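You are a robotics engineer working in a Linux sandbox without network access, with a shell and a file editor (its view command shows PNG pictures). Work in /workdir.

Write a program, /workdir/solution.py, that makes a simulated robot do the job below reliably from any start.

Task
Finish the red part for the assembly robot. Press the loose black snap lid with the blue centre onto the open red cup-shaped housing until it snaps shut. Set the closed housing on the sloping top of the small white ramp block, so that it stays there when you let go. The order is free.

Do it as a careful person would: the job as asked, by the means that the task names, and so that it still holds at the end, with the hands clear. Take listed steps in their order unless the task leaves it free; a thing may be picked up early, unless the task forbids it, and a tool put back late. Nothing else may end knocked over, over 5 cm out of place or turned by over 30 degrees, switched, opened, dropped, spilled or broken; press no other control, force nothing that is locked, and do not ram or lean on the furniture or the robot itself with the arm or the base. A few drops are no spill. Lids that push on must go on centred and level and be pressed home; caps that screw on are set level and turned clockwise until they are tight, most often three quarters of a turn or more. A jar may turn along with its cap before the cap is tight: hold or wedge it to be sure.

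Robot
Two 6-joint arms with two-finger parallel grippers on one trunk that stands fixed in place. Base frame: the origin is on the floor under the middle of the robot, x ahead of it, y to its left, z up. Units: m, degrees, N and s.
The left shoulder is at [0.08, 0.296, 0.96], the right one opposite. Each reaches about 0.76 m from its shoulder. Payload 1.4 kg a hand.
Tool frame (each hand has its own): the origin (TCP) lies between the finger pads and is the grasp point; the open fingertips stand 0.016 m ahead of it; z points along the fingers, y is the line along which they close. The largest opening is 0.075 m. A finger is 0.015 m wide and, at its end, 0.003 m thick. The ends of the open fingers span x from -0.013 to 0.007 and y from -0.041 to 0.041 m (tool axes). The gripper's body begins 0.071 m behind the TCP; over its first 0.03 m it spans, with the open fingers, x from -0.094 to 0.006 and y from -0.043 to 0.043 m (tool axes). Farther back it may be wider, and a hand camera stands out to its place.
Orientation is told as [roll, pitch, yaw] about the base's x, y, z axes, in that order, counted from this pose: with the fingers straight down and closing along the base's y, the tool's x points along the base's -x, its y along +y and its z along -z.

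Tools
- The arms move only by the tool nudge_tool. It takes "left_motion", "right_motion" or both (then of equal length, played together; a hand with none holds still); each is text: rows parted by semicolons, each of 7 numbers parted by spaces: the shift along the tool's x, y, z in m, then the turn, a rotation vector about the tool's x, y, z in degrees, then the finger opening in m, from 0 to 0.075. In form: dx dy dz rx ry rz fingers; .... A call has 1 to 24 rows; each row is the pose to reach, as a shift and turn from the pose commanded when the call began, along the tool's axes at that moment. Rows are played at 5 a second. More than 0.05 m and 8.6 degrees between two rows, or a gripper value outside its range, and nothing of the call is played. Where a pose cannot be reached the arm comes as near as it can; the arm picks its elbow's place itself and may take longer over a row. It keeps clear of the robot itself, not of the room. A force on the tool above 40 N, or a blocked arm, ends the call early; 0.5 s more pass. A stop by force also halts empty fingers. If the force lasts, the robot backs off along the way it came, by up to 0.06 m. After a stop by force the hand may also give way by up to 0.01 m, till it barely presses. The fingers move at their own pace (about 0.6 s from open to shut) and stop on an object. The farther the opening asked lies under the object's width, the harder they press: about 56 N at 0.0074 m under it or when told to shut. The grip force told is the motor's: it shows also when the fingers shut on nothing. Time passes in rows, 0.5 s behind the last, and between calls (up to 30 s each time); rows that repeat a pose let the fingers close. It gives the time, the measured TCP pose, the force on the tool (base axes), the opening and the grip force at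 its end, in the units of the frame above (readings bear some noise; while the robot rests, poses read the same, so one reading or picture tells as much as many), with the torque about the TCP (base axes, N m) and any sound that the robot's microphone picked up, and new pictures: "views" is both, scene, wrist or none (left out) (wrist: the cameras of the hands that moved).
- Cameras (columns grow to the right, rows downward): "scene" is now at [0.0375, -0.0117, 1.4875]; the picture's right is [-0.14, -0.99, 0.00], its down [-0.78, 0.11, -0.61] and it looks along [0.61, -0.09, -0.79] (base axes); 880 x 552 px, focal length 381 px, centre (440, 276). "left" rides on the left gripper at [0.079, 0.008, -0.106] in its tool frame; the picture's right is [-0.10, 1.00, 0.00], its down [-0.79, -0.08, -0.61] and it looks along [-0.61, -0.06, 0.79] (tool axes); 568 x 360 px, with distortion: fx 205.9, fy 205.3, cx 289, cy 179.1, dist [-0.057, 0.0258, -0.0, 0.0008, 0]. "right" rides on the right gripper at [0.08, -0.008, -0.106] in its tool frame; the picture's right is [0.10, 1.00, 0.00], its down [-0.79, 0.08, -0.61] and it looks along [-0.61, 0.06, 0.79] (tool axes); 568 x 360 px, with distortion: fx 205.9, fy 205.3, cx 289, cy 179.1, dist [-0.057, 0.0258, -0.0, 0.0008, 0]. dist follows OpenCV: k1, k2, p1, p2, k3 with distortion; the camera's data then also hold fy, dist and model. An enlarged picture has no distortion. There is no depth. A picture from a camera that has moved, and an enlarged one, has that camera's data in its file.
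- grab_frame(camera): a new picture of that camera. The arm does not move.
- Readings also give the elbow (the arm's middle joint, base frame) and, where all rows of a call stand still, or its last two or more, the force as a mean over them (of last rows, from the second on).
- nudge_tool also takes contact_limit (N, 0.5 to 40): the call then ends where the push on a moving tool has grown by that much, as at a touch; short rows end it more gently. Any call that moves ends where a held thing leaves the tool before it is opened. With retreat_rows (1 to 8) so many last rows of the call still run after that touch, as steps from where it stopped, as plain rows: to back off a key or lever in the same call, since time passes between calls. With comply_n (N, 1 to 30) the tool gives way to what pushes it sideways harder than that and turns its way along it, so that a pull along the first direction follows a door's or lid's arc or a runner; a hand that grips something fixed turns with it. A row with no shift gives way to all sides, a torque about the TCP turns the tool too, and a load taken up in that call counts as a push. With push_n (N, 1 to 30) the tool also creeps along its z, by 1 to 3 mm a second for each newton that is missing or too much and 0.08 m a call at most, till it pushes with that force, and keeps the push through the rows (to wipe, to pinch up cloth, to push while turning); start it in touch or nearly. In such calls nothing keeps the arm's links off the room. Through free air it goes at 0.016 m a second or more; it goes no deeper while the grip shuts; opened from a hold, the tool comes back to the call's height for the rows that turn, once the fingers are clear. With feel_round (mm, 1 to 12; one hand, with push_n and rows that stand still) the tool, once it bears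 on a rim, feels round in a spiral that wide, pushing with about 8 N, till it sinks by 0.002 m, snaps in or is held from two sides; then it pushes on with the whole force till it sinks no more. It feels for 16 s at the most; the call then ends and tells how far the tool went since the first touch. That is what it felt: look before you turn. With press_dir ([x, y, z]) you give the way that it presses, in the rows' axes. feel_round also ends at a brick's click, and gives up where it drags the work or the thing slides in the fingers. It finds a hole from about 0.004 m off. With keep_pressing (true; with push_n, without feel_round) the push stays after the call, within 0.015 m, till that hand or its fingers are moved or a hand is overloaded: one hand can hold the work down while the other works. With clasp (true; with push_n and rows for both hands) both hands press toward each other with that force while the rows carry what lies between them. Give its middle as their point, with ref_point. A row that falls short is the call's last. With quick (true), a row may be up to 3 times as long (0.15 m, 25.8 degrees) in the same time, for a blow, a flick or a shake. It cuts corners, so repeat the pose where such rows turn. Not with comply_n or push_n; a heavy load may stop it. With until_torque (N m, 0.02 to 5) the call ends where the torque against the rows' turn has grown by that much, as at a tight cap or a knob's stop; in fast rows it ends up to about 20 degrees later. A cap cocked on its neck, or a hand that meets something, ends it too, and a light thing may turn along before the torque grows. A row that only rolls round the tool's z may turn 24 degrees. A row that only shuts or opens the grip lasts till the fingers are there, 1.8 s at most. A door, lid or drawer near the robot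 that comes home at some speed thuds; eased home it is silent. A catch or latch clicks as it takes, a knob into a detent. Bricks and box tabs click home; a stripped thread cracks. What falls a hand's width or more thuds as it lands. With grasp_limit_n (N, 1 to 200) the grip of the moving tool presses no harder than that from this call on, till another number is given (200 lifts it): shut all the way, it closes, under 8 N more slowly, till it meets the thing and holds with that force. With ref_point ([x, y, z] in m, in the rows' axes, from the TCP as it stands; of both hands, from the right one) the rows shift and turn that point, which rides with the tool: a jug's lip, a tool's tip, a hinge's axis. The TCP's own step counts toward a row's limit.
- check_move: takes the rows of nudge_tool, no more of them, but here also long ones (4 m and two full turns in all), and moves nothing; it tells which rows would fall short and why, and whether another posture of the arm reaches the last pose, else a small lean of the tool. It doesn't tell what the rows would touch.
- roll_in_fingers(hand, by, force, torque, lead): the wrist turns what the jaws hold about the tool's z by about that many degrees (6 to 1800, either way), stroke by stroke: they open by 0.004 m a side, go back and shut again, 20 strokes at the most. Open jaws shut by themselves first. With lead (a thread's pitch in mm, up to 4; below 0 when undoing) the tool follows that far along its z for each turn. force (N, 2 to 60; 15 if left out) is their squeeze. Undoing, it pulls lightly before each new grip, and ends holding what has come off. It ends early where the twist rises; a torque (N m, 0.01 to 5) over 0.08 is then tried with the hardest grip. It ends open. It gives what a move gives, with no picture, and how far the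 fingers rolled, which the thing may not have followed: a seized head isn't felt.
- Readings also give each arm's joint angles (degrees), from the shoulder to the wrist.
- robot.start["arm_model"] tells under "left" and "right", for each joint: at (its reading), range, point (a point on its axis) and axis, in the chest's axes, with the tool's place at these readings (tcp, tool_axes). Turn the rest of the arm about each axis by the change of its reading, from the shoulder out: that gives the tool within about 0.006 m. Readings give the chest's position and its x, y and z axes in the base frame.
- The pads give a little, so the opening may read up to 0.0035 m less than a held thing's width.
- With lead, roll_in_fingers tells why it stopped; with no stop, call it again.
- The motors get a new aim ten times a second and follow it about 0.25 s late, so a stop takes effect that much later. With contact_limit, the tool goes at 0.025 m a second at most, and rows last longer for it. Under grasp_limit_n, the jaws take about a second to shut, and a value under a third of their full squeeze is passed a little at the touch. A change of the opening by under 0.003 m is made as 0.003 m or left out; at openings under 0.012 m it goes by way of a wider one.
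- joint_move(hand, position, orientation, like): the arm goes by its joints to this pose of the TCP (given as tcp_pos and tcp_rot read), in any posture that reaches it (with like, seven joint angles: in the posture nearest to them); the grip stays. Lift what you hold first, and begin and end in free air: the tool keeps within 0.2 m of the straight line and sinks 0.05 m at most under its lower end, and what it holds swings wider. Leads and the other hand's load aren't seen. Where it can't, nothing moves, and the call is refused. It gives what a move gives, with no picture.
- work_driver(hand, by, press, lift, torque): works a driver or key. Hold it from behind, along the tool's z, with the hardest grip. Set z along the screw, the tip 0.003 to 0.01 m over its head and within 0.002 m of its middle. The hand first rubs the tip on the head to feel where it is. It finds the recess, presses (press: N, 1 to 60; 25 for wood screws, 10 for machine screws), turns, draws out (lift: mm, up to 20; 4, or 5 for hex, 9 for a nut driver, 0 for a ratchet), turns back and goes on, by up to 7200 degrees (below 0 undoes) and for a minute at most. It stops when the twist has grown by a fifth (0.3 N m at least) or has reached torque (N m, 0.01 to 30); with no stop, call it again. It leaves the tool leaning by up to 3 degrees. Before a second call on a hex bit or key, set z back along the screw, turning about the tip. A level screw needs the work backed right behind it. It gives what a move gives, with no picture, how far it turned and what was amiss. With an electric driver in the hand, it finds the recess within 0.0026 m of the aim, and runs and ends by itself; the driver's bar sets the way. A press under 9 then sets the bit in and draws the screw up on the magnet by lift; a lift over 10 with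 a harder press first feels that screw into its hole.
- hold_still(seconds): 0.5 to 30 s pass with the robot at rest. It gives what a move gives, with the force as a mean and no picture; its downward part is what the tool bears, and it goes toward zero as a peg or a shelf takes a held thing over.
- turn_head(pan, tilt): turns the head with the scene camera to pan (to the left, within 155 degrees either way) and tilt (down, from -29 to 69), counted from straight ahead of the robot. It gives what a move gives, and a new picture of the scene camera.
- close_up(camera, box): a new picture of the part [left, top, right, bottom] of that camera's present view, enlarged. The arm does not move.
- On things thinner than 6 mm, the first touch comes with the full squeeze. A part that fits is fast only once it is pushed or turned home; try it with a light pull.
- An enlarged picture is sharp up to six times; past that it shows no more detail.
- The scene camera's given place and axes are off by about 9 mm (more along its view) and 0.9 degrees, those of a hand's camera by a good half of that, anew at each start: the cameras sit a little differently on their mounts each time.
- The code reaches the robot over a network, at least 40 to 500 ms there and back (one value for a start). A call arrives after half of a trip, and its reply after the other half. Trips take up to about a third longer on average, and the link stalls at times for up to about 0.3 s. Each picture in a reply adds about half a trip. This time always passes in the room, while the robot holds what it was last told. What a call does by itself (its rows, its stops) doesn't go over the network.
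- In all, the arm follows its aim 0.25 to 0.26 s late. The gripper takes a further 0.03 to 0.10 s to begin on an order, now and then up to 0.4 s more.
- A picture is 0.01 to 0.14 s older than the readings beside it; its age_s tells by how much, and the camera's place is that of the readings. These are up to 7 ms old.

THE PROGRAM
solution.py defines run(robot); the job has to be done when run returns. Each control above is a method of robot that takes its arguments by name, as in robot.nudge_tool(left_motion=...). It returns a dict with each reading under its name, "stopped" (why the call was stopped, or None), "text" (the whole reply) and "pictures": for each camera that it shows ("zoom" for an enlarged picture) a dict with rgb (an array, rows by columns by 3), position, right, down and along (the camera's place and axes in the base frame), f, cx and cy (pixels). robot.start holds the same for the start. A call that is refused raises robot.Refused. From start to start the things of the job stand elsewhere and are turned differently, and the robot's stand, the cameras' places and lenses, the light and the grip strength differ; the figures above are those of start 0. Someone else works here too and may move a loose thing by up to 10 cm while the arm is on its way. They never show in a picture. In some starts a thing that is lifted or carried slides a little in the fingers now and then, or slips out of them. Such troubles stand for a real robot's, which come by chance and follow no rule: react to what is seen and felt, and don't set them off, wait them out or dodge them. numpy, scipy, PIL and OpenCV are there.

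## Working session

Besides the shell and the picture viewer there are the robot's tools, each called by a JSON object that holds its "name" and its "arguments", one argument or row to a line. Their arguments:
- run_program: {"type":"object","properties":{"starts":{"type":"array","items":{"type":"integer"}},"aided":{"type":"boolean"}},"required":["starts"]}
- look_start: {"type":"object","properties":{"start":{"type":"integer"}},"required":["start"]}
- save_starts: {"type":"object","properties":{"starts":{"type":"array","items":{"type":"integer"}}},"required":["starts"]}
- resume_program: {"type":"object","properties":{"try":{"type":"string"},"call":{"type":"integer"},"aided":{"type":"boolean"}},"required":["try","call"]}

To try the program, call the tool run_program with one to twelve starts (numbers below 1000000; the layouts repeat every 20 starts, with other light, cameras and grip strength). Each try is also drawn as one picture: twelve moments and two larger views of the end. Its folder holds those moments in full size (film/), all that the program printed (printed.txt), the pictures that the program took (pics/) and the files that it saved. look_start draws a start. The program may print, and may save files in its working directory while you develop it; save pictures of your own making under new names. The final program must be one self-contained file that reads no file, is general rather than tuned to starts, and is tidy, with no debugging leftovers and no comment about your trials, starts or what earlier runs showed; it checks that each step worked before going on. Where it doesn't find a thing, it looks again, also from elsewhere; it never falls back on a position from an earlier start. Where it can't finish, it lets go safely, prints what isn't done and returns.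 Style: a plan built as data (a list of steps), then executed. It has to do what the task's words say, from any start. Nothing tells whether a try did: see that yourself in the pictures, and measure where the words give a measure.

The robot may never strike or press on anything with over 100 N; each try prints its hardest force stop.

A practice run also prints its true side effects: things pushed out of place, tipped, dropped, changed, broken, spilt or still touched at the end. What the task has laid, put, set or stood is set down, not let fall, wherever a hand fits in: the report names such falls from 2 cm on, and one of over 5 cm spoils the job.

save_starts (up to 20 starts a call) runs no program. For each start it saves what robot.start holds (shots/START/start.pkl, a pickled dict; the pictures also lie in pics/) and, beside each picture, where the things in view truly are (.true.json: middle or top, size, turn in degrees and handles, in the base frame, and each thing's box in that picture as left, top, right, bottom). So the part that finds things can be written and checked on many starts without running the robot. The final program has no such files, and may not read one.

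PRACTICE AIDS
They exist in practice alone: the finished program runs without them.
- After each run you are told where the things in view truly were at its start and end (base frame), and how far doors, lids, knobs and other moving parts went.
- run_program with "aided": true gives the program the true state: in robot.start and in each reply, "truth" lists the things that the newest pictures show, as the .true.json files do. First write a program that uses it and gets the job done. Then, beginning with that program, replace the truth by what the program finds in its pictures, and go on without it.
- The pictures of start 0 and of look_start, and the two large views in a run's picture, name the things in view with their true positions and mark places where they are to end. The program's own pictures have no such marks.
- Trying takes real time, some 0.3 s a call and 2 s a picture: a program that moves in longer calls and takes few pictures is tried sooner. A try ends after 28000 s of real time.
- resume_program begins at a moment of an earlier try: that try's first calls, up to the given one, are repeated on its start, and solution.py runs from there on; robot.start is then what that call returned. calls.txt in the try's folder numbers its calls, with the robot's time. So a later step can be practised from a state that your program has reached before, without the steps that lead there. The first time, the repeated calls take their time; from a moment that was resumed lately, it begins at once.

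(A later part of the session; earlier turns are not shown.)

```bash
cd /workdir && ls && wc -l vis.py parts.py hand.py dbg.py exp.py kin.py
```

```text
dbg.py
dev.py
exp.py
geo1.py
geo2.py
geo3.py
geo4.py
geo5.py
geo6.py
geo7.py
grid.py
hand.py
kin.py
parts.py
pics
ramp_fits.pkl
runs
shots
solution.py
start0
t1.py
view
vis.py
xlib.py
  283 vis.py
   73 parts.py
  150 hand.py
   20 dbg.py
   39 exp.py
   34 kin.py
  599 total
```

```bash
cd /workdir && cat vis.py parts.py
```

```text
import cv2
import numpy as np
from scipy.optimize import least_squares
from scipy.spatial import ConvexHull
from scipy.spatial.transform import Rotation

UP = np.array([0.0, 0.0, 1.0])
MM = 0.001


def unit(v):
    return v / (np.linalg.norm(v, axis=-1, keepdims=True) + 1e-12)


def turn(degrees):
    return cv2.Rodrigues(np.radians(np.asarray(degrees, float)))[0]


def turn_of(matrix):
    return Rotation.from_matrix(matrix).as_rotvec(degrees=True)


def angle_between(a, b):
    return np.degrees(np.arctan2(np.linalg.norm(np.cross(a, b)), a @ b))


def turn_onto(a, b):
    """The smallest rotation that takes direction a to direction b."""
    axis = np.cross(a, b)
    return turn(axis / (np.linalg.norm(axis) + 1e-12) * angle_between(a, b))


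class Pose:
    def __init__(self, p, R=None):
        self.p = np.array(p, float)
        self.R = np.eye(3) if R is None else np.array(R, float)

    def __matmul__(self, other):
        if isinstance(other, Pose):
            return Pose(self.p + self.R @ other.p, self.R @ other.R)
        return np.asarray(other) @ self.R.T + self.p

    def inverse(self):
        return Pose(-self.R.T @ self.p, self.R.T)

    def shifted(self, by):
        return Pose(self.p + by, self.R)

    @property
    def axis(self):
        return self.R[:, 2]


class View:
    """A picture together with its camera; `shift` corrects the camera's given place."""

    def __init__(self, picture, shift=Pose((0, 0, 0))):
        self.rgb = cv2.GaussianBlur(np.asarray(picture["rgb"], np.float32), (0, 0), 0.8)
        axes = np.column_stack([picture[k] for k in ("right", "down", "along")])
        self.pose = shift @ Pose(picture["position"], Rotation.from_matrix(axes).as_matrix())
        self.focal = np.array([picture["f"], picture.get("fy", picture["f"])], float)
        self.centre = np.array([picture["cx"], picture["cy"]], float) - 0.5
        self.radial = np.asarray(picture.get("dist", (0, 0)), float)[:2]
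        self.size = np.array(self.rgb.shape[1::-1])

    def stretch(self, xy):
        r2 = np.minimum((xy ** 2).sum(-1, keepdims=True), 4.0)
        return 1 + self.radial[0] * r2 + self.radial[1] * r2 ** 2

    def project(self, points):
        local = (points - self.pose.p) @ self.pose.R
        xy = local[..., :2] / np.maximum(local[..., 2:], MM)
        return xy * self.stretch(xy) * self.focal + self.centre

    def ray(self, pixel):
        xy = bent = (np.asarray(pixel, float) - self.centre) / self.focal
        for _ in range(8):
            xy = bent / self.stretch(xy)
        return unit(np.append(xy, np.ones_like(xy[..., :1]), -1)) @ self.pose.R.T

    def at_height(self, pixel, z):
        ray = self.ray(pixel)
        return self.pose.p + ray * (z - self.pose.p[2]) / min(ray[2], -0.01)

    def scale(self, point):
        """Pixels for a metre at that point."""
        return self.focal[0] / max((point - self.pose.p) @ self.pose.axis, 0.01)

    def shows(self, pixels, margin=0):
        return ((pixels >= margin) & (pixels <= self.size - 1 - margin)).all(-1)

    def sample(self, pixels):
        x, y = np.moveaxis(pixels.astype(np.float32), -1, 0)
        return cv2.remap(self.rgb, x, y, cv2.INTER_LINEAR, borderMode=cv2.BORDER_REPLICATE)


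def feature(name, rgb):
    """How red, blue, dark or pale (less like wood) a colour is, whatever the light's strength."""
    r, g, b = np.moveaxis(rgb, -1, 0)
    if name == "red":
        return (r - g) / (r + g + 20)
    if name == "blue":
        return (b - r) / (b + r + 60)
    if name == "dark":
        return -0.5 * np.log(r + g + 40)
    if name == "any":
        return np.stack([2 * feature("dark", rgb), 1.5 * feature("pale", rgb)], -1)
    return np.log((b + 12) / (r + 12))


def rings(*profile):
    """Points of a turned piece, from (radius, height) pairs in mm."""
    a = np.linspace(0, 2 * np.pi, 120, endpoint=False)
    return MM * np.vstack([np.c_[r * np.cos(a), r * np.sin(a), np.full_like(a, h)] for r, h in profile])


def outline(view, pose, cloud, count):
    """Evenly spread points on the outline of a convex piece, their outward normals, and the outline."""
    pixels = view.project(pose @ cloud)
    a = cv2.convexHull(pixels.astype(np.float32), returnPoints=False).ravel()
    b = np.roll(a, -1)
    steps = pixels[b] - pixels[a]
    lengths = np.linalg.norm(steps, axis=1) + 1e-9
    ends = np.cumsum(lengths)
    along = (np.arange(count) + 0.5) * ends[-1] / count
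    k = np.searchsorted(ends, along)
    rest = ((ends[k] - along) / lengths[k])[:, None]
    normals = steps[k, ::-1] * (1, -1) / lengths[k, None]
    return cloud[a[k]] * rest + cloud[b[k]] * (1 - rest), normals, pixels[a].astype(np.float32)


def within(polygon, pixels, margin=0.0):
    return np.array([cv2.pointPolygonTest(polygon, (float(u), float(v)), True) > -margin
                     for u, v in pixels], bool)


class Turned:
    """A turned part: convex pieces, each with the picture feature that falls off at its outline."""

    def __init__(self, *pieces):
        self.pieces = pieces
        self.cloud = np.vstack([cloud for _, cloud, _ in pieces])

    def edges(self, view, pose):
        lines = [outline(view, pose, cloud, count) for _, cloud, count in self.pieces]
        for (kind, _, _), line in zip(self.pieces, lines):
            points, normals, _ = line
            keep = np.ones(len(points), bool)
            for (other_kind, _, _), other in zip(self.pieces, lines):
                if other is not line and other_kind == kind:
                    keep &= ~within(other[2], view.project(pose @ points), 1.0)
            yield kind, points[keep], normals[keep]


def find_edges(view, kind, pixels, normals, reach):
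    """For each point the offset along its normal to the best edge nearby, and that edge's strength."""
    offsets = np.arange(-reach - 4, reach + 5.0)
    line = pixels[:, None] + offsets[:, None] * normals[:, None]
    tangents = (normals[:, ::-1] * (1, -1))[:, None]
    colours = np.mean([view.sample(line + k * tangents) for k in (-2, 0, 2)], axis=0)
    change = np.linalg.norm(colours[:, :-2] - colours[:, 2:], axis=2)
    level = feature(kind, colours)
    drop = level[:, :-2] - level[:, 2:]
    if kind == "any":
        drop = np.linalg.norm(drop, axis=2)
    offsets, rows = offsets[1:-1], np.arange(len(pixels))
    nearness = (1 - 0.5 * (offsets / reach) ** 2) * (np.abs(offsets) <= reach)
    rough = np.clip(np.argmax(np.sqrt(np.maximum(drop, 0) * change) * nearness, axis=1), 3, len(offsets) - 4)
    best = rough + np.argmax([change[rows, rough + k] for k in range(-2, 3)], axis=0) - 2
    before, peak, after = (change[rows, best + k] for k in (-1, 0, 1))
    fine = 0.5 * (before - after) / np.minimum(before - 2 * peak + after, -1e-9)
    return offsets[best] + np.clip(fine, -1, 1), drop[rows, rough] * (peak >= np.maximum(before, after))


EDGE_STRENGTH = {"red": 0.05, "blue": 0.05, "dark": 0.04, "any": 0.03}


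def fit(view, shape, guess, lean=5.0, reaches=(3, 2, 1.2, 0.8, 0.8), covers=()):
    """Moves the shape's edges onto the picture's. Gives the pose and the share of edges found."""
    pose, share = guess, 0.0
    leeway = 0.05 * np.linalg.norm(guess.p - view.pose.p)
    for reach_mm in reaches:
        scale = view.scale(pose.p) * MM
        reach = int(np.clip(round(reach_mm * scale), 3, 45))
        found = []
        for kind, points, normals in shape.edges(view, pose):
            pixels = view.project(pose @ points)
            keep = view.shows(pixels, 4)
            for polygon in covers:
                keep &= ~within(polygon, pixels, scale)
            if keep.any():
                offsets, strength = find_edges(view, kind, pixels[keep], normals[keep], reach)
                found.append((points[keep], normals[keep], offsets, strength / EDGE_STRENGTH[kind]))
        if sum(len(f[0]) for f in found) < 30:
            return pose, 0.0
        points, normals, offsets, strength = (np.concatenate(column) for column in zip(*found))
        targets = view.project(pose @ points) + normals * offsets[:, None]
        weights = np.clip(strength - 0.5, 0, 1)
        spread = max(0.6, reach / 6)
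        start = pose

        def moved(x):
            return Pose(start.p + x[:3] * MM, turn(x[3:]) @ start.R)

        def misses(x):
            return ((view.project(moved(x) @ points) - targets) * normals).sum(1)

        def residuals(x):
            off = misses(x) / spread
            robust = np.sign(off) * np.sqrt(np.log1p(off ** 2))
            drift = turn_of(moved(x).R @ guess.R.T)
            return np.r_[0.5 * weights * robust, drift / (lean, lean, 20), (moved(x).p - guess.p) / leeway]

        x = least_squares(residuals, np.zeros(6), method="lm", max_nfev=200).x
        pose = moved(x)
        share = np.mean((np.abs(misses(x)) < max(1.5, 0.4 * scale)) & (strength > 1))
    return pose, share


class Block:
    """A flat-sided part made of convex pieces, each given by its edges (pairs of corners in mm)."""

    def __init__(self, *pieces):
        pieces = [MM * np.array(piece, float) for piece in pieces]
        self.faces = [ConvexHull(piece.reshape(-1, 3)).equations for piece in pieces]
        self.cloud = np.vstack(pieces).reshape(-1, 3)
        points, tangents = [], []
        for a, b in np.vstack(pieces):
            count = int(np.linalg.norm(b - a) / (2.5 * MM))
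            points += [a + (b - a) * (n + 0.5) / count for n in range(count)]
            tangents += [unit(b - a)] * count
        self.points, self.tangents = np.array(points), np.array(tangents)

    def edges(self, view, pose):
        toward = unit(pose.inverse() @ view.pose.p - self.points)
        seen = np.ones(len(self.points), bool)
        for faces in self.faces:
            depth = -(self.points @ faces[:, :3].T + faces[:, 3]) - 0.3 * MM
            rate = toward @ faces[:, :3].T
            reached = depth / np.where(rate == 0, 1e-9, rate)
            enters = np.where(rate < 0, reached, 0).max(1).clip(0)
            leaves = np.where(rate >= 0, reached, np.inf).min(1)
            seen &= enters >= leaves
        points = self.points[seen]
        steps = view.project(pose @ (points + self.tangents[seen] * MM)) - view.project(pose @ points)
        yield "any", points, unit(steps[:, ::-1] * (1, -1))


def search(view, shape, guesses, radius, keep=3):
    """Slides each guess across the picture and gives the placings whose edges match best."""
    shrink = min(1.0, 1 / (view.scale(guesses[0].p) * MM))
    small = cv2.resize(view.rgb, None, fx=shrink, fy=shrink, interpolation=cv2.INTER_AREA)
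    half = int(radius * view.scale(guesses[0].p) * shrink) + 1
    maps, results = {}, []

    def edge_map(kind, sector):
        if (kind, sector) not in maps:
            level = feature(kind, small)
            dx, dy = (cv2.Sobel(level, cv2.CV_32F, *order) / 8 for order in ((1, 0), (0, 1)))
            c, s = np.cos(sector * np.pi / 8), np.sin(sector * np.pi / 8)
            across, along = -(dx * c + dy * s), np.abs(dy * c - dx * s)
            if kind == "any":
                across, along = np.linalg.norm(across, axis=2), np.linalg.norm(along, axis=2)
            match = np.clip((across - along) / (1.5 * EDGE_STRENGTH[kind]), 0, 1).astype(np.float32)
            maps[kind, sector] = np.pad(cv2.GaussianBlur(match, (0, 0), 1.0), 2 * half)
        return maps[kind, sector]

    for guess in guesses:
        total, count = np.zeros((2 * half + 1,) * 2, np.float32), 0
        for kind, points, normals in shape.edges(view, guess):
            cells = np.rint((view.project(guess @ points) + 0.5) * shrink - 0.5).astype(int) + half
            sectors = np.rint(np.arctan2(normals[:, 1], normals[:, 0]) * 8 / np.pi).astype(int) % 16
            count += len(points)
            for (u, v), sector in zip(cells, sectors):
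                window = edge_map(kind, sector)[v:v + 2 * half + 1, u:u + 2 * half + 1]
                if min(u, v) >= 0 and window.shape == total.shape:
                    total += window
        _, score, _, best = cv2.minMaxLoc(total)
        middle = guess @ shape.cloud.mean(0)
        ray = view.ray(view.project(middle) + (np.array(best) - half) / shrink)
        there = view.pose.p + ray * ((middle - view.pose.p) @ view.pose.axis) / (ray @ view.pose.axis)
        results.append((score / max(count, 1), guess.shifted(there - middle)))
    return [pose for _, pose in sorted(results, key=lambda result: -result[0])[:keep]]


# ---------------------------------------------------------------- the parts (mm, origin under the middle)

BENCH_Z = 0.92
RAMP_SLOPE = 22.0


def ramp_top(x):
    return 21.4 - x * np.tan(np.radians(RAMP_SLOPE))


def ramp_shape():
    def across(x, z, end=24.8):
        return (x, -24.8, z), (x, end, z)

    def along(y, above):
        return (-27, y, ramp_top(-27) + above), (27, y, ramp_top(27) + above)

    def uprights(corners, low, high):
        return [((x, y, low(x)), (x, y, high(x))) for x, y in corners]

    corners = [(a * x, b * y) for x, y in ((31, 24.8), (29.8, 26)) for a in (-1, 1) for b in (-1, 1)]
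    wedge = [across(31, 0), across(-31, 0), ((-29.8, 26, 0), (29.8, 26, 0)), ((-29.8, -26, 0), (29.8, -26, 0)),
             across(-31, 31.2), across(-28.8, ramp_top(-28.8)), across(27.2, ramp_top(27.2), 23.6),
             along(-26, -1.1), along(-24.9, 0), along(23.6, 0),
             *uprights(corners, lambda x: 0, lambda x: ramp_top(x) - 2.7)]
    lip = [across(31, 13.5), across(27.9, 14.7, 23.6),
           *uprights([(x, y) for x in (27.2, 31) for y in (-24.8, 24.8)], lambda x: 8, lambda x: 9)]
    rail = [along(26, 2.6), along(23.7, 2.4),
            *uprights([(x, y) for x in (-27, 27) for y in (23.6, 26)], lambda x: ramp_top(x) - 2, ramp_top)]
    return Block(wedge, lip, rail)


RAMP = ramp_shape()
HOUSING = Turned(("red", rings((22.93, 0), (22.93, 2.85)), 140),
                 ("red", rings((20.0, 2.85), (20.15, 24.65), (18.0, 26.95)), 140))
LID = Turned(("any", rings((20, 4.15), (20, 9.27), (19.44, 10)), 140),
             ("blue", rings((9.0, 10.3)), 100))


def spots(view, shape, bench):
    """Places on the bench where a patch of the part's colour and rough size shows."""
    kind, height, least, most = {HOUSING: ("red", 0.013, 300, 3500), LID: ("blue", 0.01, 40, 500),
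                                 RAMP: ("pale", 0.02, 700, 6500)}[shape]
    level = feature(kind, view.rgb)
    wood = np.array([(x, y, bench) for x in np.linspace(0.4, 0.65, 12) for y in np.linspace(-0.25, 0.3, 24)])
    pixels = view.project(wood)
    pixels = np.rint(pixels[view.shows(pixels)]).astype(int)
    if len(pixels) < 10:
        return []
    samples = view.rgb[pixels[:, 1], pixels[:, 0]]
    colour = np.median(samples[samples.sum(1) >= np.median(samples.sum(1))], axis=0)
    mask = level > feature(kind, colour) + {"red": 0.22, "blue": 0.33, "pale": 0.16}[kind]
    if shape is RAMP:
        mask &= view.rgb.sum(2) > 0.6 * colour.sum()
    _, _, stats, middles = cv2.connectedComponentsWithStats(mask.astype(np.uint8))
    found = []
    for area, middle in zip(stats[1:, cv2.CC_STAT_AREA], middles[1:]):
        place = view.at_height(middle, bench + height)
        if least < area / (view.scale(place) * MM) ** 2 < most and 0.25 < place[0] < 0.73 and abs(place[1]) < 0.55:
            found.append(Pose(place - UP * height))
    return sorted(found, key=lambda pose: np.linalg.norm(pose.p[:2] - (0.48, 0.05)))


def locate(view, shape, guess, radius, lean, any_turn=False, covers=()):
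    """The part's pose near the guess and the share of its edges that were found."""
    sight = guess.p - view.pose.p
    depths = (0,) if np.linalg.norm(sight) > 0.4 else (-0.016, -0.008, 0, 0.008, 0.016)
    yaws = range(0, 360, 8) if any_turn else (-5, 0, 5) if shape is RAMP else (0,)
    guesses = [Pose(guess.p + unit(sight) * depth, guess.R @ turn(UP * yaw)) for depth in depths for yaw in yaws]
    starts = search(view, shape, guesses, radius, keep=4 if shape is RAMP else 1)
    return max((fit(view, shape, start, lean, covers=covers) for start in starts), key=lambda result: result[1])
```

```bash
cd /workdir && cat hand.py dbg.py exp.py kin.py dev.py grid.py
```

```text
# ---------------------------------------------------------------- eyes and hands

FINGERS_DOWN = np.diag([-1.0, 1.0, -1.0])
TIP = np.array([0.0062, 0.0, 0.0155])
TIP_HALF_THICKNESS = 0.0013
GOOD_FIT = {HOUSING: 0.6, LID: 0.6, RAMP: 0.5}


class Trouble(Exception):
    """A step did not work; the robot lets go, looks again and plans anew."""


def tool_turn(heading, tilt):
    """Fingers that close level and lean outward along the heading."""
    return turn(UP * heading) @ turn((0, -tilt, 0)) @ FINGERS_DOWN


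class Eye:
    """A camera that finds the parts."""

    name = "scene"
    lean = 1.5

    def __init__(self, robot):
        self.robot = robot
        self.whole = View(robot.start["pictures"][self.name])

    def take(self, reply):
        return View(next(iter(reply["pictures"].values())))

    def overview(self):
        self.whole = self.take(self.robot.grab_frame(camera=self.name))
        return self.whole

    def close_up(self, points, margin):
        pixels = self.whole.project(points)
        border = margin * self.whole.scale(points.mean(0))
        low, high = pixels.min(0) - border, pixels.max(0) + border
        size = np.clip(high - low, self.whole.size / 6, self.whole.size)
        corner = np.clip((low + high - size) / 2, 0, self.whole.size - size)
        return self.take(self.robot.close_up(camera=self.name, box=[int(v) for v in (*corner, *(corner + size))]))

    def inspect(self, shape, guess, radius, any_turn=False):
        view = self.close_up(guess @ shape.cloud, radius)
        pose, share = locate(view, shape, guess, radius, self.lean, any_turn)
        DBG(view, [(shape, pose)], share)
        return pose if share >= GOOD_FIT[shape] else None


class Hand(Eye):
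    """An arm with its gripper and camera. `pose` is the tool's pose as read, put right by what the camera saw."""

    lean = 6.0

    def __init__(self, robot, side):
        self.name = side
        super().__init__(robot)
        self.reply = robot.start
        self.mount = self.read().inverse() @ self.whole.pose
        self.skew = np.eye(3)
        self.mount_error = None
        self.opening = self.reply[side + "_gripper_width"]
        self.note(robot.start)

    def read(self):
        rpy = Rotation.from_euler("xyz", self.reply[self.name + "_tcp_rot"], degrees=True)
        return Pose(self.reply[self.name + "_tcp_pos"], rpy.as_matrix() @ FINGERS_DOWN)

    def note(self, reply=None):
        self.reply = reply or self.reply
        self.pose = self.read() @ Pose((0, 0, 0), self.skew)
        self.width = self.reply[self.name + "_gripper_width"]
        self.whole.pose = self.pose @ self.mount

    def take(self, reply):
        if self.name + "_tcp_pos" in reply:
            self.note(reply)
        view = super().take(reply)
        view.pose = self.pose @ self.mount
        return view

    def move(self, goal, stride=0.035, hold=0, **options):
        """Goes straight toward the goal in one call and gives the reason if the call was stopped."""
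        read = self.read()
        step = read.inverse() @ Pose(goal.p, goal.R @ self.skew.T)
        spin = turn_of(step.R)
        count = int(np.clip(np.ceil(max(np.linalg.norm(step.p) / stride, np.linalg.norm(spin) / 7)), 1, 24 - hold))
        parts = [(k + 1) / count for k in range(count)] + [1.0] * hold
        rows = ";".join(" ".join(f"{v:.5f}" for v in (*step.p * part, *spin * part, self.opening)) for part in parts)
        self.note(self.robot.nudge_tool(**{self.name + "_motion": rows}, **options))
        DBGMOVE(self, goal, options)
        return self.reply["stopped"]

    def go(self, goal, within=0.008, tries=3, stride=0.035):
        """Moves through free air, and corrects for the joints' friction till the tool is near enough."""
        for attempt in range(tries):
            short = 0.4 * (self.pose.p - goal.p) if attempt else 0
            stopped = self.move(goal.shifted(short), stride)
            if stopped:
                raise Trouble(f"the {self.name} hand was stopped: {stopped}")
            if np.linalg.norm(goal.p - self.pose.p) < within:
                return
        if np.linalg.norm(goal.p - self.pose.p) > 0.015:
            raise Trouble(f"the {self.name} hand cannot reach its goal")

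    def set_fingers(self, opening, **options):
        self.opening = opening
        return self.move(self.pose, hold=2, **options)

    def find_fingertips(self):
        """Finds the camera's true place on the hand from where it sees the two open fingertips."""
        span = np.array([0, self.width / 2 + TIP_HALF_THICKNESS, 0])
        tips = self.pose @ np.array([TIP - span, TIP + span])
        view = self.close_up(tips, 0.02)
        scale = view.scale(tips[0])
        grid = np.dstack(np.meshgrid(*map(np.arange, view.size))).astype(float)
        grey, rays = view.rgb[..., :2].sum(2), []
        for tip in tips:
            pixel = view.project(tip)
            ahead = unit(view.project(tip + self.pose.R @ (MM, 0, 0)) - pixel)
            near = np.linalg.norm(grid - pixel, axis=2) < 0.018 * scale
            if not near.any():
                return False
            dark, light = np.percentile(grey[near], (4, 60))
            _, labels, stats, _ = cv2.connectedComponentsWithStats((near & (grey < (dark + light) / 2)).astype(np.uint8))
            if light < 1.6 * dark or len(stats) < 2:
                return False
            finger = grid[labels == 1 + np.argmax(stats[1:, cv2.CC_STAT_AREA])]
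            reach = finger @ ahead
            end = finger[reach > reach.max() - 0.7 * MM * scale].mean(0)
            rays.append(view.ray(end + ahead * (reach.max() - end @ ahead)) @ self.pose.R)
        ranges = np.linalg.lstsq(np.column_stack([-rays[0], rays[1]]), 2 * span, rcond=None)[0]
        seen = self.mount.p + ranges[:, None] * np.array(rays)
        error = seen.mean(0) - TIP
        print('   tips', (error*1000).round(1), ((seen[1] - seen[0] - 2*span)*1000).round(1))
        if np.linalg.norm(error) > 0.016 or np.linalg.norm(seen[1] - seen[0] - 2 * span) > 0.002:
            return False
        self.mount_error = error
        self.mount = self.mount.shifted(-error)
        self.note()
        return True

    def level_by(self, standing):
        """Takes the hand's true lean from a part that stands on the bench; gives that part's corrected pose."""
        in_tool = self.pose.inverse() @ standing
        self.skew = self.read().R.T @ turn_onto(standing.axis, UP) @ self.pose.R
        self.note()
        return self.pose @ in_tool


import os
np.set_printoptions(precision=4,suppress=True,linewidth=200)
DBGN=[0]
def DBG(view,items,share=None,tag=''):
    im=cv2.cvtColor((255*(np.clip(view.rgb,0,255)/255)**0.7).astype(np.uint8),cv2.COLOR_RGB2BGR)
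    for shape,pose in items:
        if pose is None: continue
        for f,pts,n in shape.edges(view,pose):
            for u,v in view.project(pose@pts):
                if abs(u)<1e4 and abs(v)<1e4: cv2.circle(im,(int(round(u)),int(round(v))),1,(0,255,0),-1)
    DBGN[0]+=1
    cv2.putText(im,f'{tag} {np.round(share,2) if share is not None else ""}',(4,34),0,0.5,(0,255,255),1)
    cv2.imwrite(f'dbg_{DBGN[0]:03d}.jpg',im)
    print(f'   pic {DBGN[0]} {tag}',*[f'{pose.p} lean {turn_of(turn_onto(UP,pose.axis))[:2].round(1)}' for _,pose in items if pose is not None],np.round(share,2) if share is not None else '')
def DBGMOVE(h,goal,options):
    r=h.reply
    extra={k:v for k,v in r.items() if not k.startswith(('left_','right_','chest','head','text','truth','pictures')) and k!='t' and v is not None and 'allow' not in k}
    print(f'   {h.name[0]} t{r["t"]} at',h.pose.p,'miss',((h.pose.p-goal.p)*1000).round(1),round(float(np.linalg.norm(turn_of(h.pose.R@goal.R.T))),1),'F',r[h.name+'_wrist_force'],'w',h.width,r[h.name+'_grip_force'],options or '',extra or '')
def run(robot):
    eye=Eye(robot); eye.whole=eye.take(robot.turn_head(pan=0,tilt=50))
    lid=eye.inspect(LID,spots(eye.whole,LID,BENCH_Z)[0],.02); hs=eye.inspect(HOUSING,spots(eye.whole,HOUSING,BENCH_Z)[0],.02)
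    h=Hand(robot,'right')
    head=lambda p: np.degrees(np.arctan2(p[1]+.3,p[0]-.06))
    tilt=28
    h.go(Pose([.38,-.3,1.03],tool_turn(0,tilt)))
    h.find_fingertips()
    R=tool_turn(head(lid.p),tilt)
    at=lambda p,z: Pose(p+UP*z-R@TIP,R)
    h.go(at(lid.p,.055))
    h.find_fingertips()
    lid=h.level_by(h.inspect(LID,lid,.03))
    h.opening=.056
    h.go(at(lid.p,.02),within=.002)
    lid=h.level_by(h.inspect(LID,lid,.01))
    h.go(at(lid.p,.003),within=.001,tries=5,stride=.01)
    lid=h.inspect(LID,lid,.01); print('tip vs lid',(h.pose@TIP-lid.p)*1000)
    h.set_fingers(0)
    lid=h.inspect(LID,lid,.01); print('tip vs lid',(h.pose@TIP-lid.p)*1000)
    held=h.pose.inverse()@lid
    h.go(h.pose.shifted(UP*.035))
    lid=h.inspect(LID,h.pose@held,.01); held=h.pose.inverse()@lid; print('held',held.p,held.axis)
    h.go(Pose(hs.p+UP*.04-tool_turn(head(hs.p),tilt)@held.p,tool_turn(head(hs.p),tilt)))
    for z in (.034,.029):
        hs=h.level_by(h.inspect(HOUSING,hs,.025))
        lid=h.inspect(LID,h.pose@held,.006); held=h.pose.inverse()@lid; print('held',held.p,held.axis,'lid-housing',(lid.p-hs.p)*1000)
        R=turn_onto(lid.axis,UP)@h.pose.R
        h.go(Pose(hs.p+UP*z-R@held.p,R),within=.0007,tries=5,stride=.01)
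    for k in range(14):
        hs=h.inspect(HOUSING,hs,.006)
        lid=h.inspect(LID,h.pose@held,.006); held=h.pose.inverse()@lid; print('lid-housing',(lid.p-hs.p)*1000,angle_between(lid.axis,hs.axis))
        d=hs.p-lid.p; d[2]=-.002
        if h.move(h.pose.shifted(d*[.5,.5,1])): break
    h.set_fingers(.056)
    h.go(h.pose.shifted(UP*.02))
    hs=h.inspect(HOUSING,hs,.006); lid=h.inspect(LID,lid,.006);print('lid-housing',(lid.p-hs.p)*1000,angle_between(lid.axis,hs.axis))
    eye.inspect(HOUSING,hs,.02)
    robot.turn_head(pan=60,tilt=45)
import numpy as np, pickle
from scipy.spatial.transform import Rotation as Rot
from scipy.optimize import least_squares
R0=np.diag([-1.,1,-1])
def rot_of(rpy): return Rot.from_euler('xyz',rpy,degrees=True).as_matrix()@R0
def rv(v): return Rot.from_rotvec(v,degrees=True).as_matrix()
class Arm:
    def __init__(s,m,chest=(0,0,0.96)):
        s.idx=[0,1,3,4,5,6]
        s.at=np.array(m['at'])[s.idx]; s.rng=np.array(m['range'])[s.idx]
        s.pt=np.array(m['point'])[s.idx]+chest; s.ax=np.array(m['axis'])[s.idx]
        s.tcp=np.array(m['tcp'])+chest; s.R=Rot.from_matrix(np.array(m['tool_axes']).T).as_matrix()
    def fk(s,q):
        p,R=s.tcp.copy(),s.R.copy()
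        for i in range(5,-1,-1):
            M=rv(s.ax[i]*(q[i]-s.at[i])); p=s.pt[i]+M@(p-s.pt[i]); R=M@R
        return p,R
    def ik(s,p,R,q0=None):
        def f(q):
            a,B=s.fk(q); return np.r_[(a-p)*1000,Rot.from_matrix(B@R.T).as_rotvec(degrees=True)*3]
        q0=np.array([0,30,70,30,90,0.]) if q0 is None else q0
        r=least_squares(f,q0,bounds=(np.maximum(s.rng[:,0],[-200,-200,15,-200,-200,-200]),s.rng[:,1]))
        return r.x,np.linalg.norm(r.fun)
if __name__=='__main__':
    st=pickle.load(open('shots/3/start.pkl','rb'))
    A=Arm(st['arm_model']['left'])
    np.set_printoptions(precision=0,suppress=True)
    for z in (0.93,1.0,1.06):
      for r in (0.3,0.4,0.45,0.5,0.55,0.6,0.65):
        out=[]
        for t in (0,15,25,35,45):
            q,e=A.ik(np.array([0.06+r,0.3,z]),rot_of([0,-t,0]))
            out.append(f'{t}:{q[1:4]}' if e<1 else f'{t}:--')
        print(z,r,*out)
import json, cv2, numpy as np, glob
from grid import grid
np.set_printoptions(precision=4,suppress=True,linewidth=200)
def load(f,View):
    d=json.load(open(f[:-3]+'json')); d['rgb']=cv2.cvtColor(cv2.imread(f),cv2.COLOR_BGR2RGB)
    return View(d)
def draw(view,items,crop=None,up=1,gamma=0.7):
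    im=cv2.cvtColor((255*(view.rgb/255)**gamma).astype(np.uint8),cv2.COLOR_RGB2BGR)
    im=cv2.resize(im,None,fx=up,fy=up,interpolation=cv2.INTER_CUBIC)
    allp=[]
    for shape,pose in items:
        for f,pts,n in shape.edges(view,pose):
            uv=(view.project(pose@pts)+0.5)*up-0.5; allp.append(uv)
            for u,v in uv:
                if abs(u)<1e4 and abs(v)<1e4: cv2.circle(im,(int(round(u)),int(round(v))),1,(0,255,0),-1)
    if crop:
        a=np.vstack(allp); c=((a.min(0)+a.max(0))/2).astype(int)
        im=cv2.getRectSubPix(im,crop,(float(c[0]),float(c[1])))
    return im
import sys, cv2, numpy as np
def grid(files, out, cols=2, w=None, label=True):
    ims=[]
    for f in files:
        im=cv2.imread(f) if isinstance(f,str) else f.copy()
        if w: im=cv2.resize(im,(w,int(im.shape[0]*w/im.shape[1])),interpolation=cv2.INTER_AREA if w<im.shape[1] else cv2.INTER_CUBIC)
        if label and isinstance(f,str): cv2.putText(im,f.split('/')[-1],(4,14),0,0.45,(0,255,255),1)
        ims.append(im)
    H=max(i.shape[0] for i in ims); W=max(i.shape[1] for i in ims)
    rows=(len(ims)+cols-1)//cols
    g=np.zeros((H*rows,W*cols,3),np.uint8)
    for k,im in enumerate(ims):
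        g[k//cols*H:k//cols*H+im.shape[0],k%cols*W:k%cols*W+im.shape[1]]=im
    cv2.imwrite(out,g)
if __name__=='__main__':
    grid(sys.argv[4:],sys.argv[1],int(sys.argv[2]),int(sys.argv[3]) or None)
```

View /workdir/start0/pics/000_scene.png

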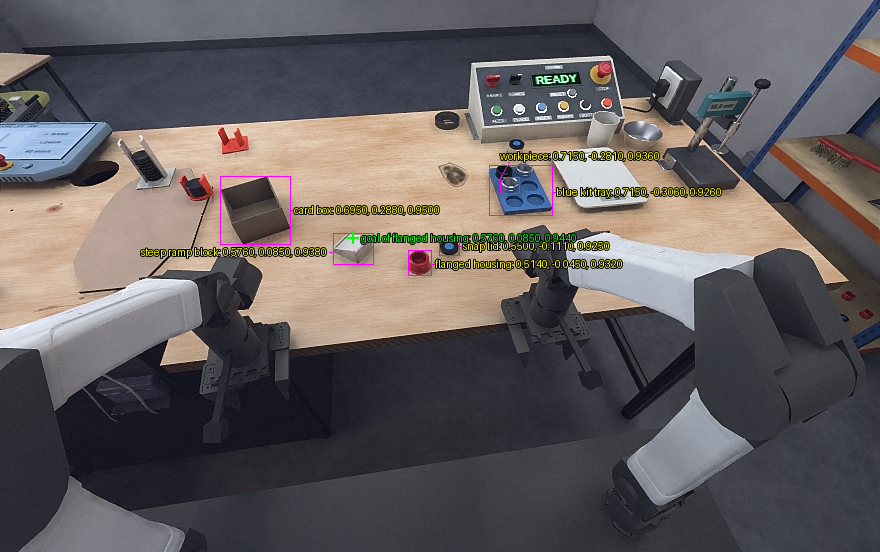

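```bash
cd /workdir && ls runs runs/008_start4 && cat runs/008_start4/printed.txt | cut -c1-220
```

```text
runs:
002_start3
003_start0
003_start1
003_start10
003_start11
003_start13
003_start18
003_start2
003_start4
003_start5
003_start7
004_start3
005_start4
006_start1
007_start4
008_start4

runs/008_start4:
calls.txt
dbg_001.jpg
dbg_002.jpg
dbg_003.jpg
dbg_004.jpg
dbg_005.jpg
dbg_006.jpg
dbg_007.jpg
dbg_008.jpg
dbg_009.jpg
dbg_010.jpg
dbg_011.jpg
dbg_012.jpg
dbg_013.jpg
dbg_014.jpg
dbg_015.jpg
dbg_016.jpg
dbg_017.jpg
dbg_018.jpg
dbg_019.jpg
dbg_020.jpg
dbg_021.jpg
dbg_022.jpg
dbg_023.jpg
dbg_024.jpg
dbg_025.jpg
film
film.png
pics
printed.txt
solution.py
   pic 1  [ 0.5102 -0.1765  0.9161] lean [0.2 0. ] 0.98
   pic 2  [ 0.4899 -0.0091  0.9113] lean [0.4 0.9] 1.0
   r t3.9 at [ 0.3794 -0.299   1.034 ] miss [-0.6  1.   4. ] 0.5 F [-2.5, -1.2, 0.1] w 0.075 0.1  
   tips [ 2.8 -0.8 -3.6] [-0.5 -0.  -0.3]
   r t5.8 at [ 0.5091 -0.1792  0.9852] miss [ 0.6 -2.3 -2.5] 0.7 F [-7.6, -1.7, -3.8] w 0.075 0.1  
   tips [-0.  0.  0.] [-0.5 -0.  -0.3]
   pic 3  [ 0.5022 -0.1756  0.9148] lean [-0.2  2. ] 0.99
   r t6.9 at [ 0.5033 -0.1773  0.9554] miss [ 0.3 -1.5  4.2] 0.2 F [-0.5, -0.8, 1.5] w 0.056 0.2  
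   r t7.8 at [ 0.5034 -0.1763  0.9528] miss [ 0.3  0.1 -0.1] 0.2 F [5.8, 1.2, 2.5] w 0.056 0.1  
   pic 4  [ 0.5045 -0.1741  0.9152] lean [ 0.3 -0.2] 0.9
   r t8.9 at [ 0.5025 -0.1751  0.9342] miss [-0.2 -0.3 -0.6] 0.2 F [1.1, 1.0, 4.9] w 0.056 0.0  
   pic 5  [ 0.5047 -0.1744  0.9147] lean [-0.  -0.1] 0.82
tip vs lid [-0.4812 -0.2026  2.8608]
   r t10.6 at [ 0.5031 -0.1764  0.9339] miss [ 0.6 -1.3 -0.3] 0.1 F [3.6, 0.8, 4.3] w 0.0384 54.1  
   pic 6  [ 0.5054 -0.1757  0.9145] lean [ 0.3 -0.8] 0.88
tip vs lid [-0.5801 -0.2274  2.8448]
   r t11.7 at [ 0.5015 -0.176   0.9594] miss [-1.6  0.4 -9.5] 0.8 F [-5.7, -1.6, -3.0] w 0.0384 54.0  
   r t12.5 at [ 0.5024 -0.1762  0.9608] miss [-0.1  0.  -4.3] 0.6 F [-5.7, -1.7, -3.7] w 0.0384 54.3  
   r t13.2 at [ 0.503  -0.1751  0.9651] miss [ 0.2  1.2 -0.6] 0.3 F [-2.3, -0.1, -3.2] w 0.0384 54.4  
   pic 7  [ 0.505  -0.1744  0.9458] lean [ 0.1 -0.3] 0.8
held [0.0072 0.0001 0.018 ] [-0.4642  0.0008 -0.8857]
   r t15.1 at [ 0.4894 -0.0126  0.9813] miss [ 1.2 -2.2 10.7] 1.5 F [-10.0, -6.8, -4.5] w 0.0384 53.9  
   r t15.8 at [ 0.4892 -0.0106  0.9761] miss [0.5 0.7 1.2] 0.5 F [3.9, 2.6, 3.5] w 0.0384 54.1  
   pic 8  [ 0.4819 -0.0085  0.9145] lean [-0.4  0.6] 0.89
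   pic 9  [ 0.4911 -0.0092  0.957 ] lean [ 0.6 -1.4] 0.83
held [0.0072 0.0001 0.0179] [-0.4643  0.0003 -0.8857] lid-housing [ 8.5826 -1.0937 42.5594]
   r t17.3 at [ 0.4816 -0.0082  0.9654] miss [ 0.5  1.1 -2.2] 0.3 F [-3.6, -3.4, -1.7] w 0.0384 54.1  
   r t18.0 at [ 0.4814 -0.0083  0.9655] miss [ 0.1  0.6 -1.2] 0.4 F [-0.3, -0.3, 1.4] w 0.0384 54.0  
   r t18.8 at [ 0.4806 -0.0088  0.9623] miss [-0.6  0.1 -4.5] 0.5 F [3.0, 2.4, 0.4] w 0.0384 54.3  
   r t19.6 at [ 0.4798 -0.0094  0.9619] miss [-1.1 -0.3 -3.6] 0.7 F [0.0, -0.1, -1.9] w 0.0384 54.2  
   r t20.3 at [ 0.4804 -0.0092  0.9663] miss [-0.2  0.1  1. ] 0.3 F [9.6, 6.3, 3.5] w 0.0384 53.9  
   pic 10  [ 0.4829 -0.0083  0.9153] lean [ 0.2 -0.3] 0.73
   pic 11  [ 0.4819 -0.008   0.947 ] lean [0.1 0.1] 0.93
held [0.0072 0.0001 0.018 ] [-0.4606 -0.0005 -0.8876] lid-housing [-0.7453  0.4734 31.7302]
   r t21.7 at [ 0.4811 -0.0094  0.9648] miss [-0.   0.2  1.2] 0.1 F [10.8, 8.1, 4.0] w 0.0384 53.8  
   r t22.5 at [ 0.4802 -0.0095  0.9635] miss [-0.9  0.  -0.6] 0.1 F [6.3, 3.7, 2.3] w 0.0384 54.4  
   r t23.2 at [ 0.4801 -0.0094  0.9635] miss [-0.6  0.2 -0. ] 0.1 F [3.4, 3.1, 1.3] w 0.0384 53.8  
   r t24.0 at [ 0.4804 -0.0096  0.9635] miss [-0.3 -0.1 -0. ] 0.1 F [-0.8, 0.0, -2.2] w 0.0384 54.0  
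   r t24.8 at [ 0.4805 -0.0102  0.9634] miss [-0.3 -0.6 -0.1] 0.1 F [-2.3, -2.0, -2.4] w 0.0384 54.7  
   pic 12  [ 0.4829 -0.0093  0.915 ] lean [-0.1  0.3] 0.68
   pic 13  [ 0.482  -0.009   0.9441] lean [ 0.1 -0. ] 0.94
lid-housing [-0.9306  0.317  29.0694] 0.4160544444326233
   r t26.1 at [ 0.4813 -0.0095  0.9638] miss [0.3 0.9 2.4] 0.2 F [3.3, 1.2, 0.9] w 0.0384 53.9  
   pic 14  [ 0.483  -0.0092  0.9152] lean [-0.1  0.3] 0.7
   pic 15  [ 0.4828 -0.0083  0.9446] lean [ 0.2 -0.1] 0.92
lid-housing [-0.1775  0.8696 29.3683] 0.5327455630453833
   r t27.4 at [ 0.4818 -0.0097  0.9638] miss [0.4 0.2 2. ] 0.1 F [3.6, 2.0, 1.5] w 0.0384 53.8  
   pic 16  [ 0.4833 -0.0095  0.915 ] lean [-0.1  0.3] 0.68
   pic 17  [ 0.4833 -0.0085  0.9445] lean [ 0.3 -0.2] 0.92
lid-housing [ 0.0492  1.0471 29.5596] 0.5719615069472687
   r t28.9 at [ 0.4828 -0.0094  0.9618] miss [1.  0.8 0. ] 0.2 F [5.0, 3.8, 1.8] w 0.0384 54.0  
   pic 18  [ 0.4834 -0.0099  0.915 ] lean [-0.2  0.4] 0.67
   pic 19  [ 0.4844 -0.0081  0.9425] lean [ 0.4 -0.4] 0.95
lid-housing [ 1.0591  1.7589 27.5677] 0.9435279152463572
   r t30.3 at [ 0.4836 -0.0092  0.961 ] miss [1.3 1.1 1.2] 0.4 F [9.8, 7.3, 4.2] w 0.0384 54.4  
   pic 20  [ 0.4839 -0.0099  0.9154] lean [-0.1  0.3] 0.67
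   pic 21  [ 0.4853 -0.0079  0.9418] lean [ 0.6 -0.7] 0.95
lid-housing [ 1.4097  2.0115 26.3795] 1.23169958244073
   r t31.6 at [ 0.4835 -0.0092  0.9606] miss [0.6 1.  1.6] 0.4 F [6.0, 4.5, 3.3] w 0.0384 53.8  
   pic 22  [ 0.4838 -0.0098  0.9151] lean [-0.2  0.3] 0.68
   pic 23  [ 0.4852 -0.0078  0.9414] lean [ 0.8 -1. ] 0.96
lid-housing [ 1.3831  2.0085 26.3039] 1.6748186091190753
   r t33.0 at [ 0.4833 -0.0091  0.9603] miss [0.5 1.1 1.7] 0.3 F [6.5, 4.5, 3.2] w 0.0383 54.1  
   pic 24  [ 0.4837 -0.0097  0.9149] lean [-0.2  0.4] 0.68
   pic 25  [ 0.4686 -0.0199  0.9513] lean [-1.8  2.1] 0.56
Traceback (most recent call last):
  File "solution.py", line 558, in run
    lid=h.inspect(LID,h.pose@held,.006); held=h.pose.inverse()@lid; print('lid-housing',(lid.p-hs.p)*1000,angle_between(lid.axis,hs.axis))
                                              ~~~~~~~~~~~~~~~~^~~~
  File "solution.py", line 41, in __matmul__
    return np.asarray(other) @ self.R.T + self.p
           ~~~~~~~~~~~~~~~~~~^~~~~~~~~~
ValueError: matmul: Input operand 0 does not have enough dimensions (has 0, gufunc core with signature (n?,k),(k,m?)->(n?,m?) requires 1)
```

```bash
cd /workdir && python3 grid.py view/a.png 3 560 runs/008_start4/dbg_00{5,7,8}.jpg runs/008_start4/dbg_0{10,11,14,22,23,25}.jpg
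```

```text
(no output)
```

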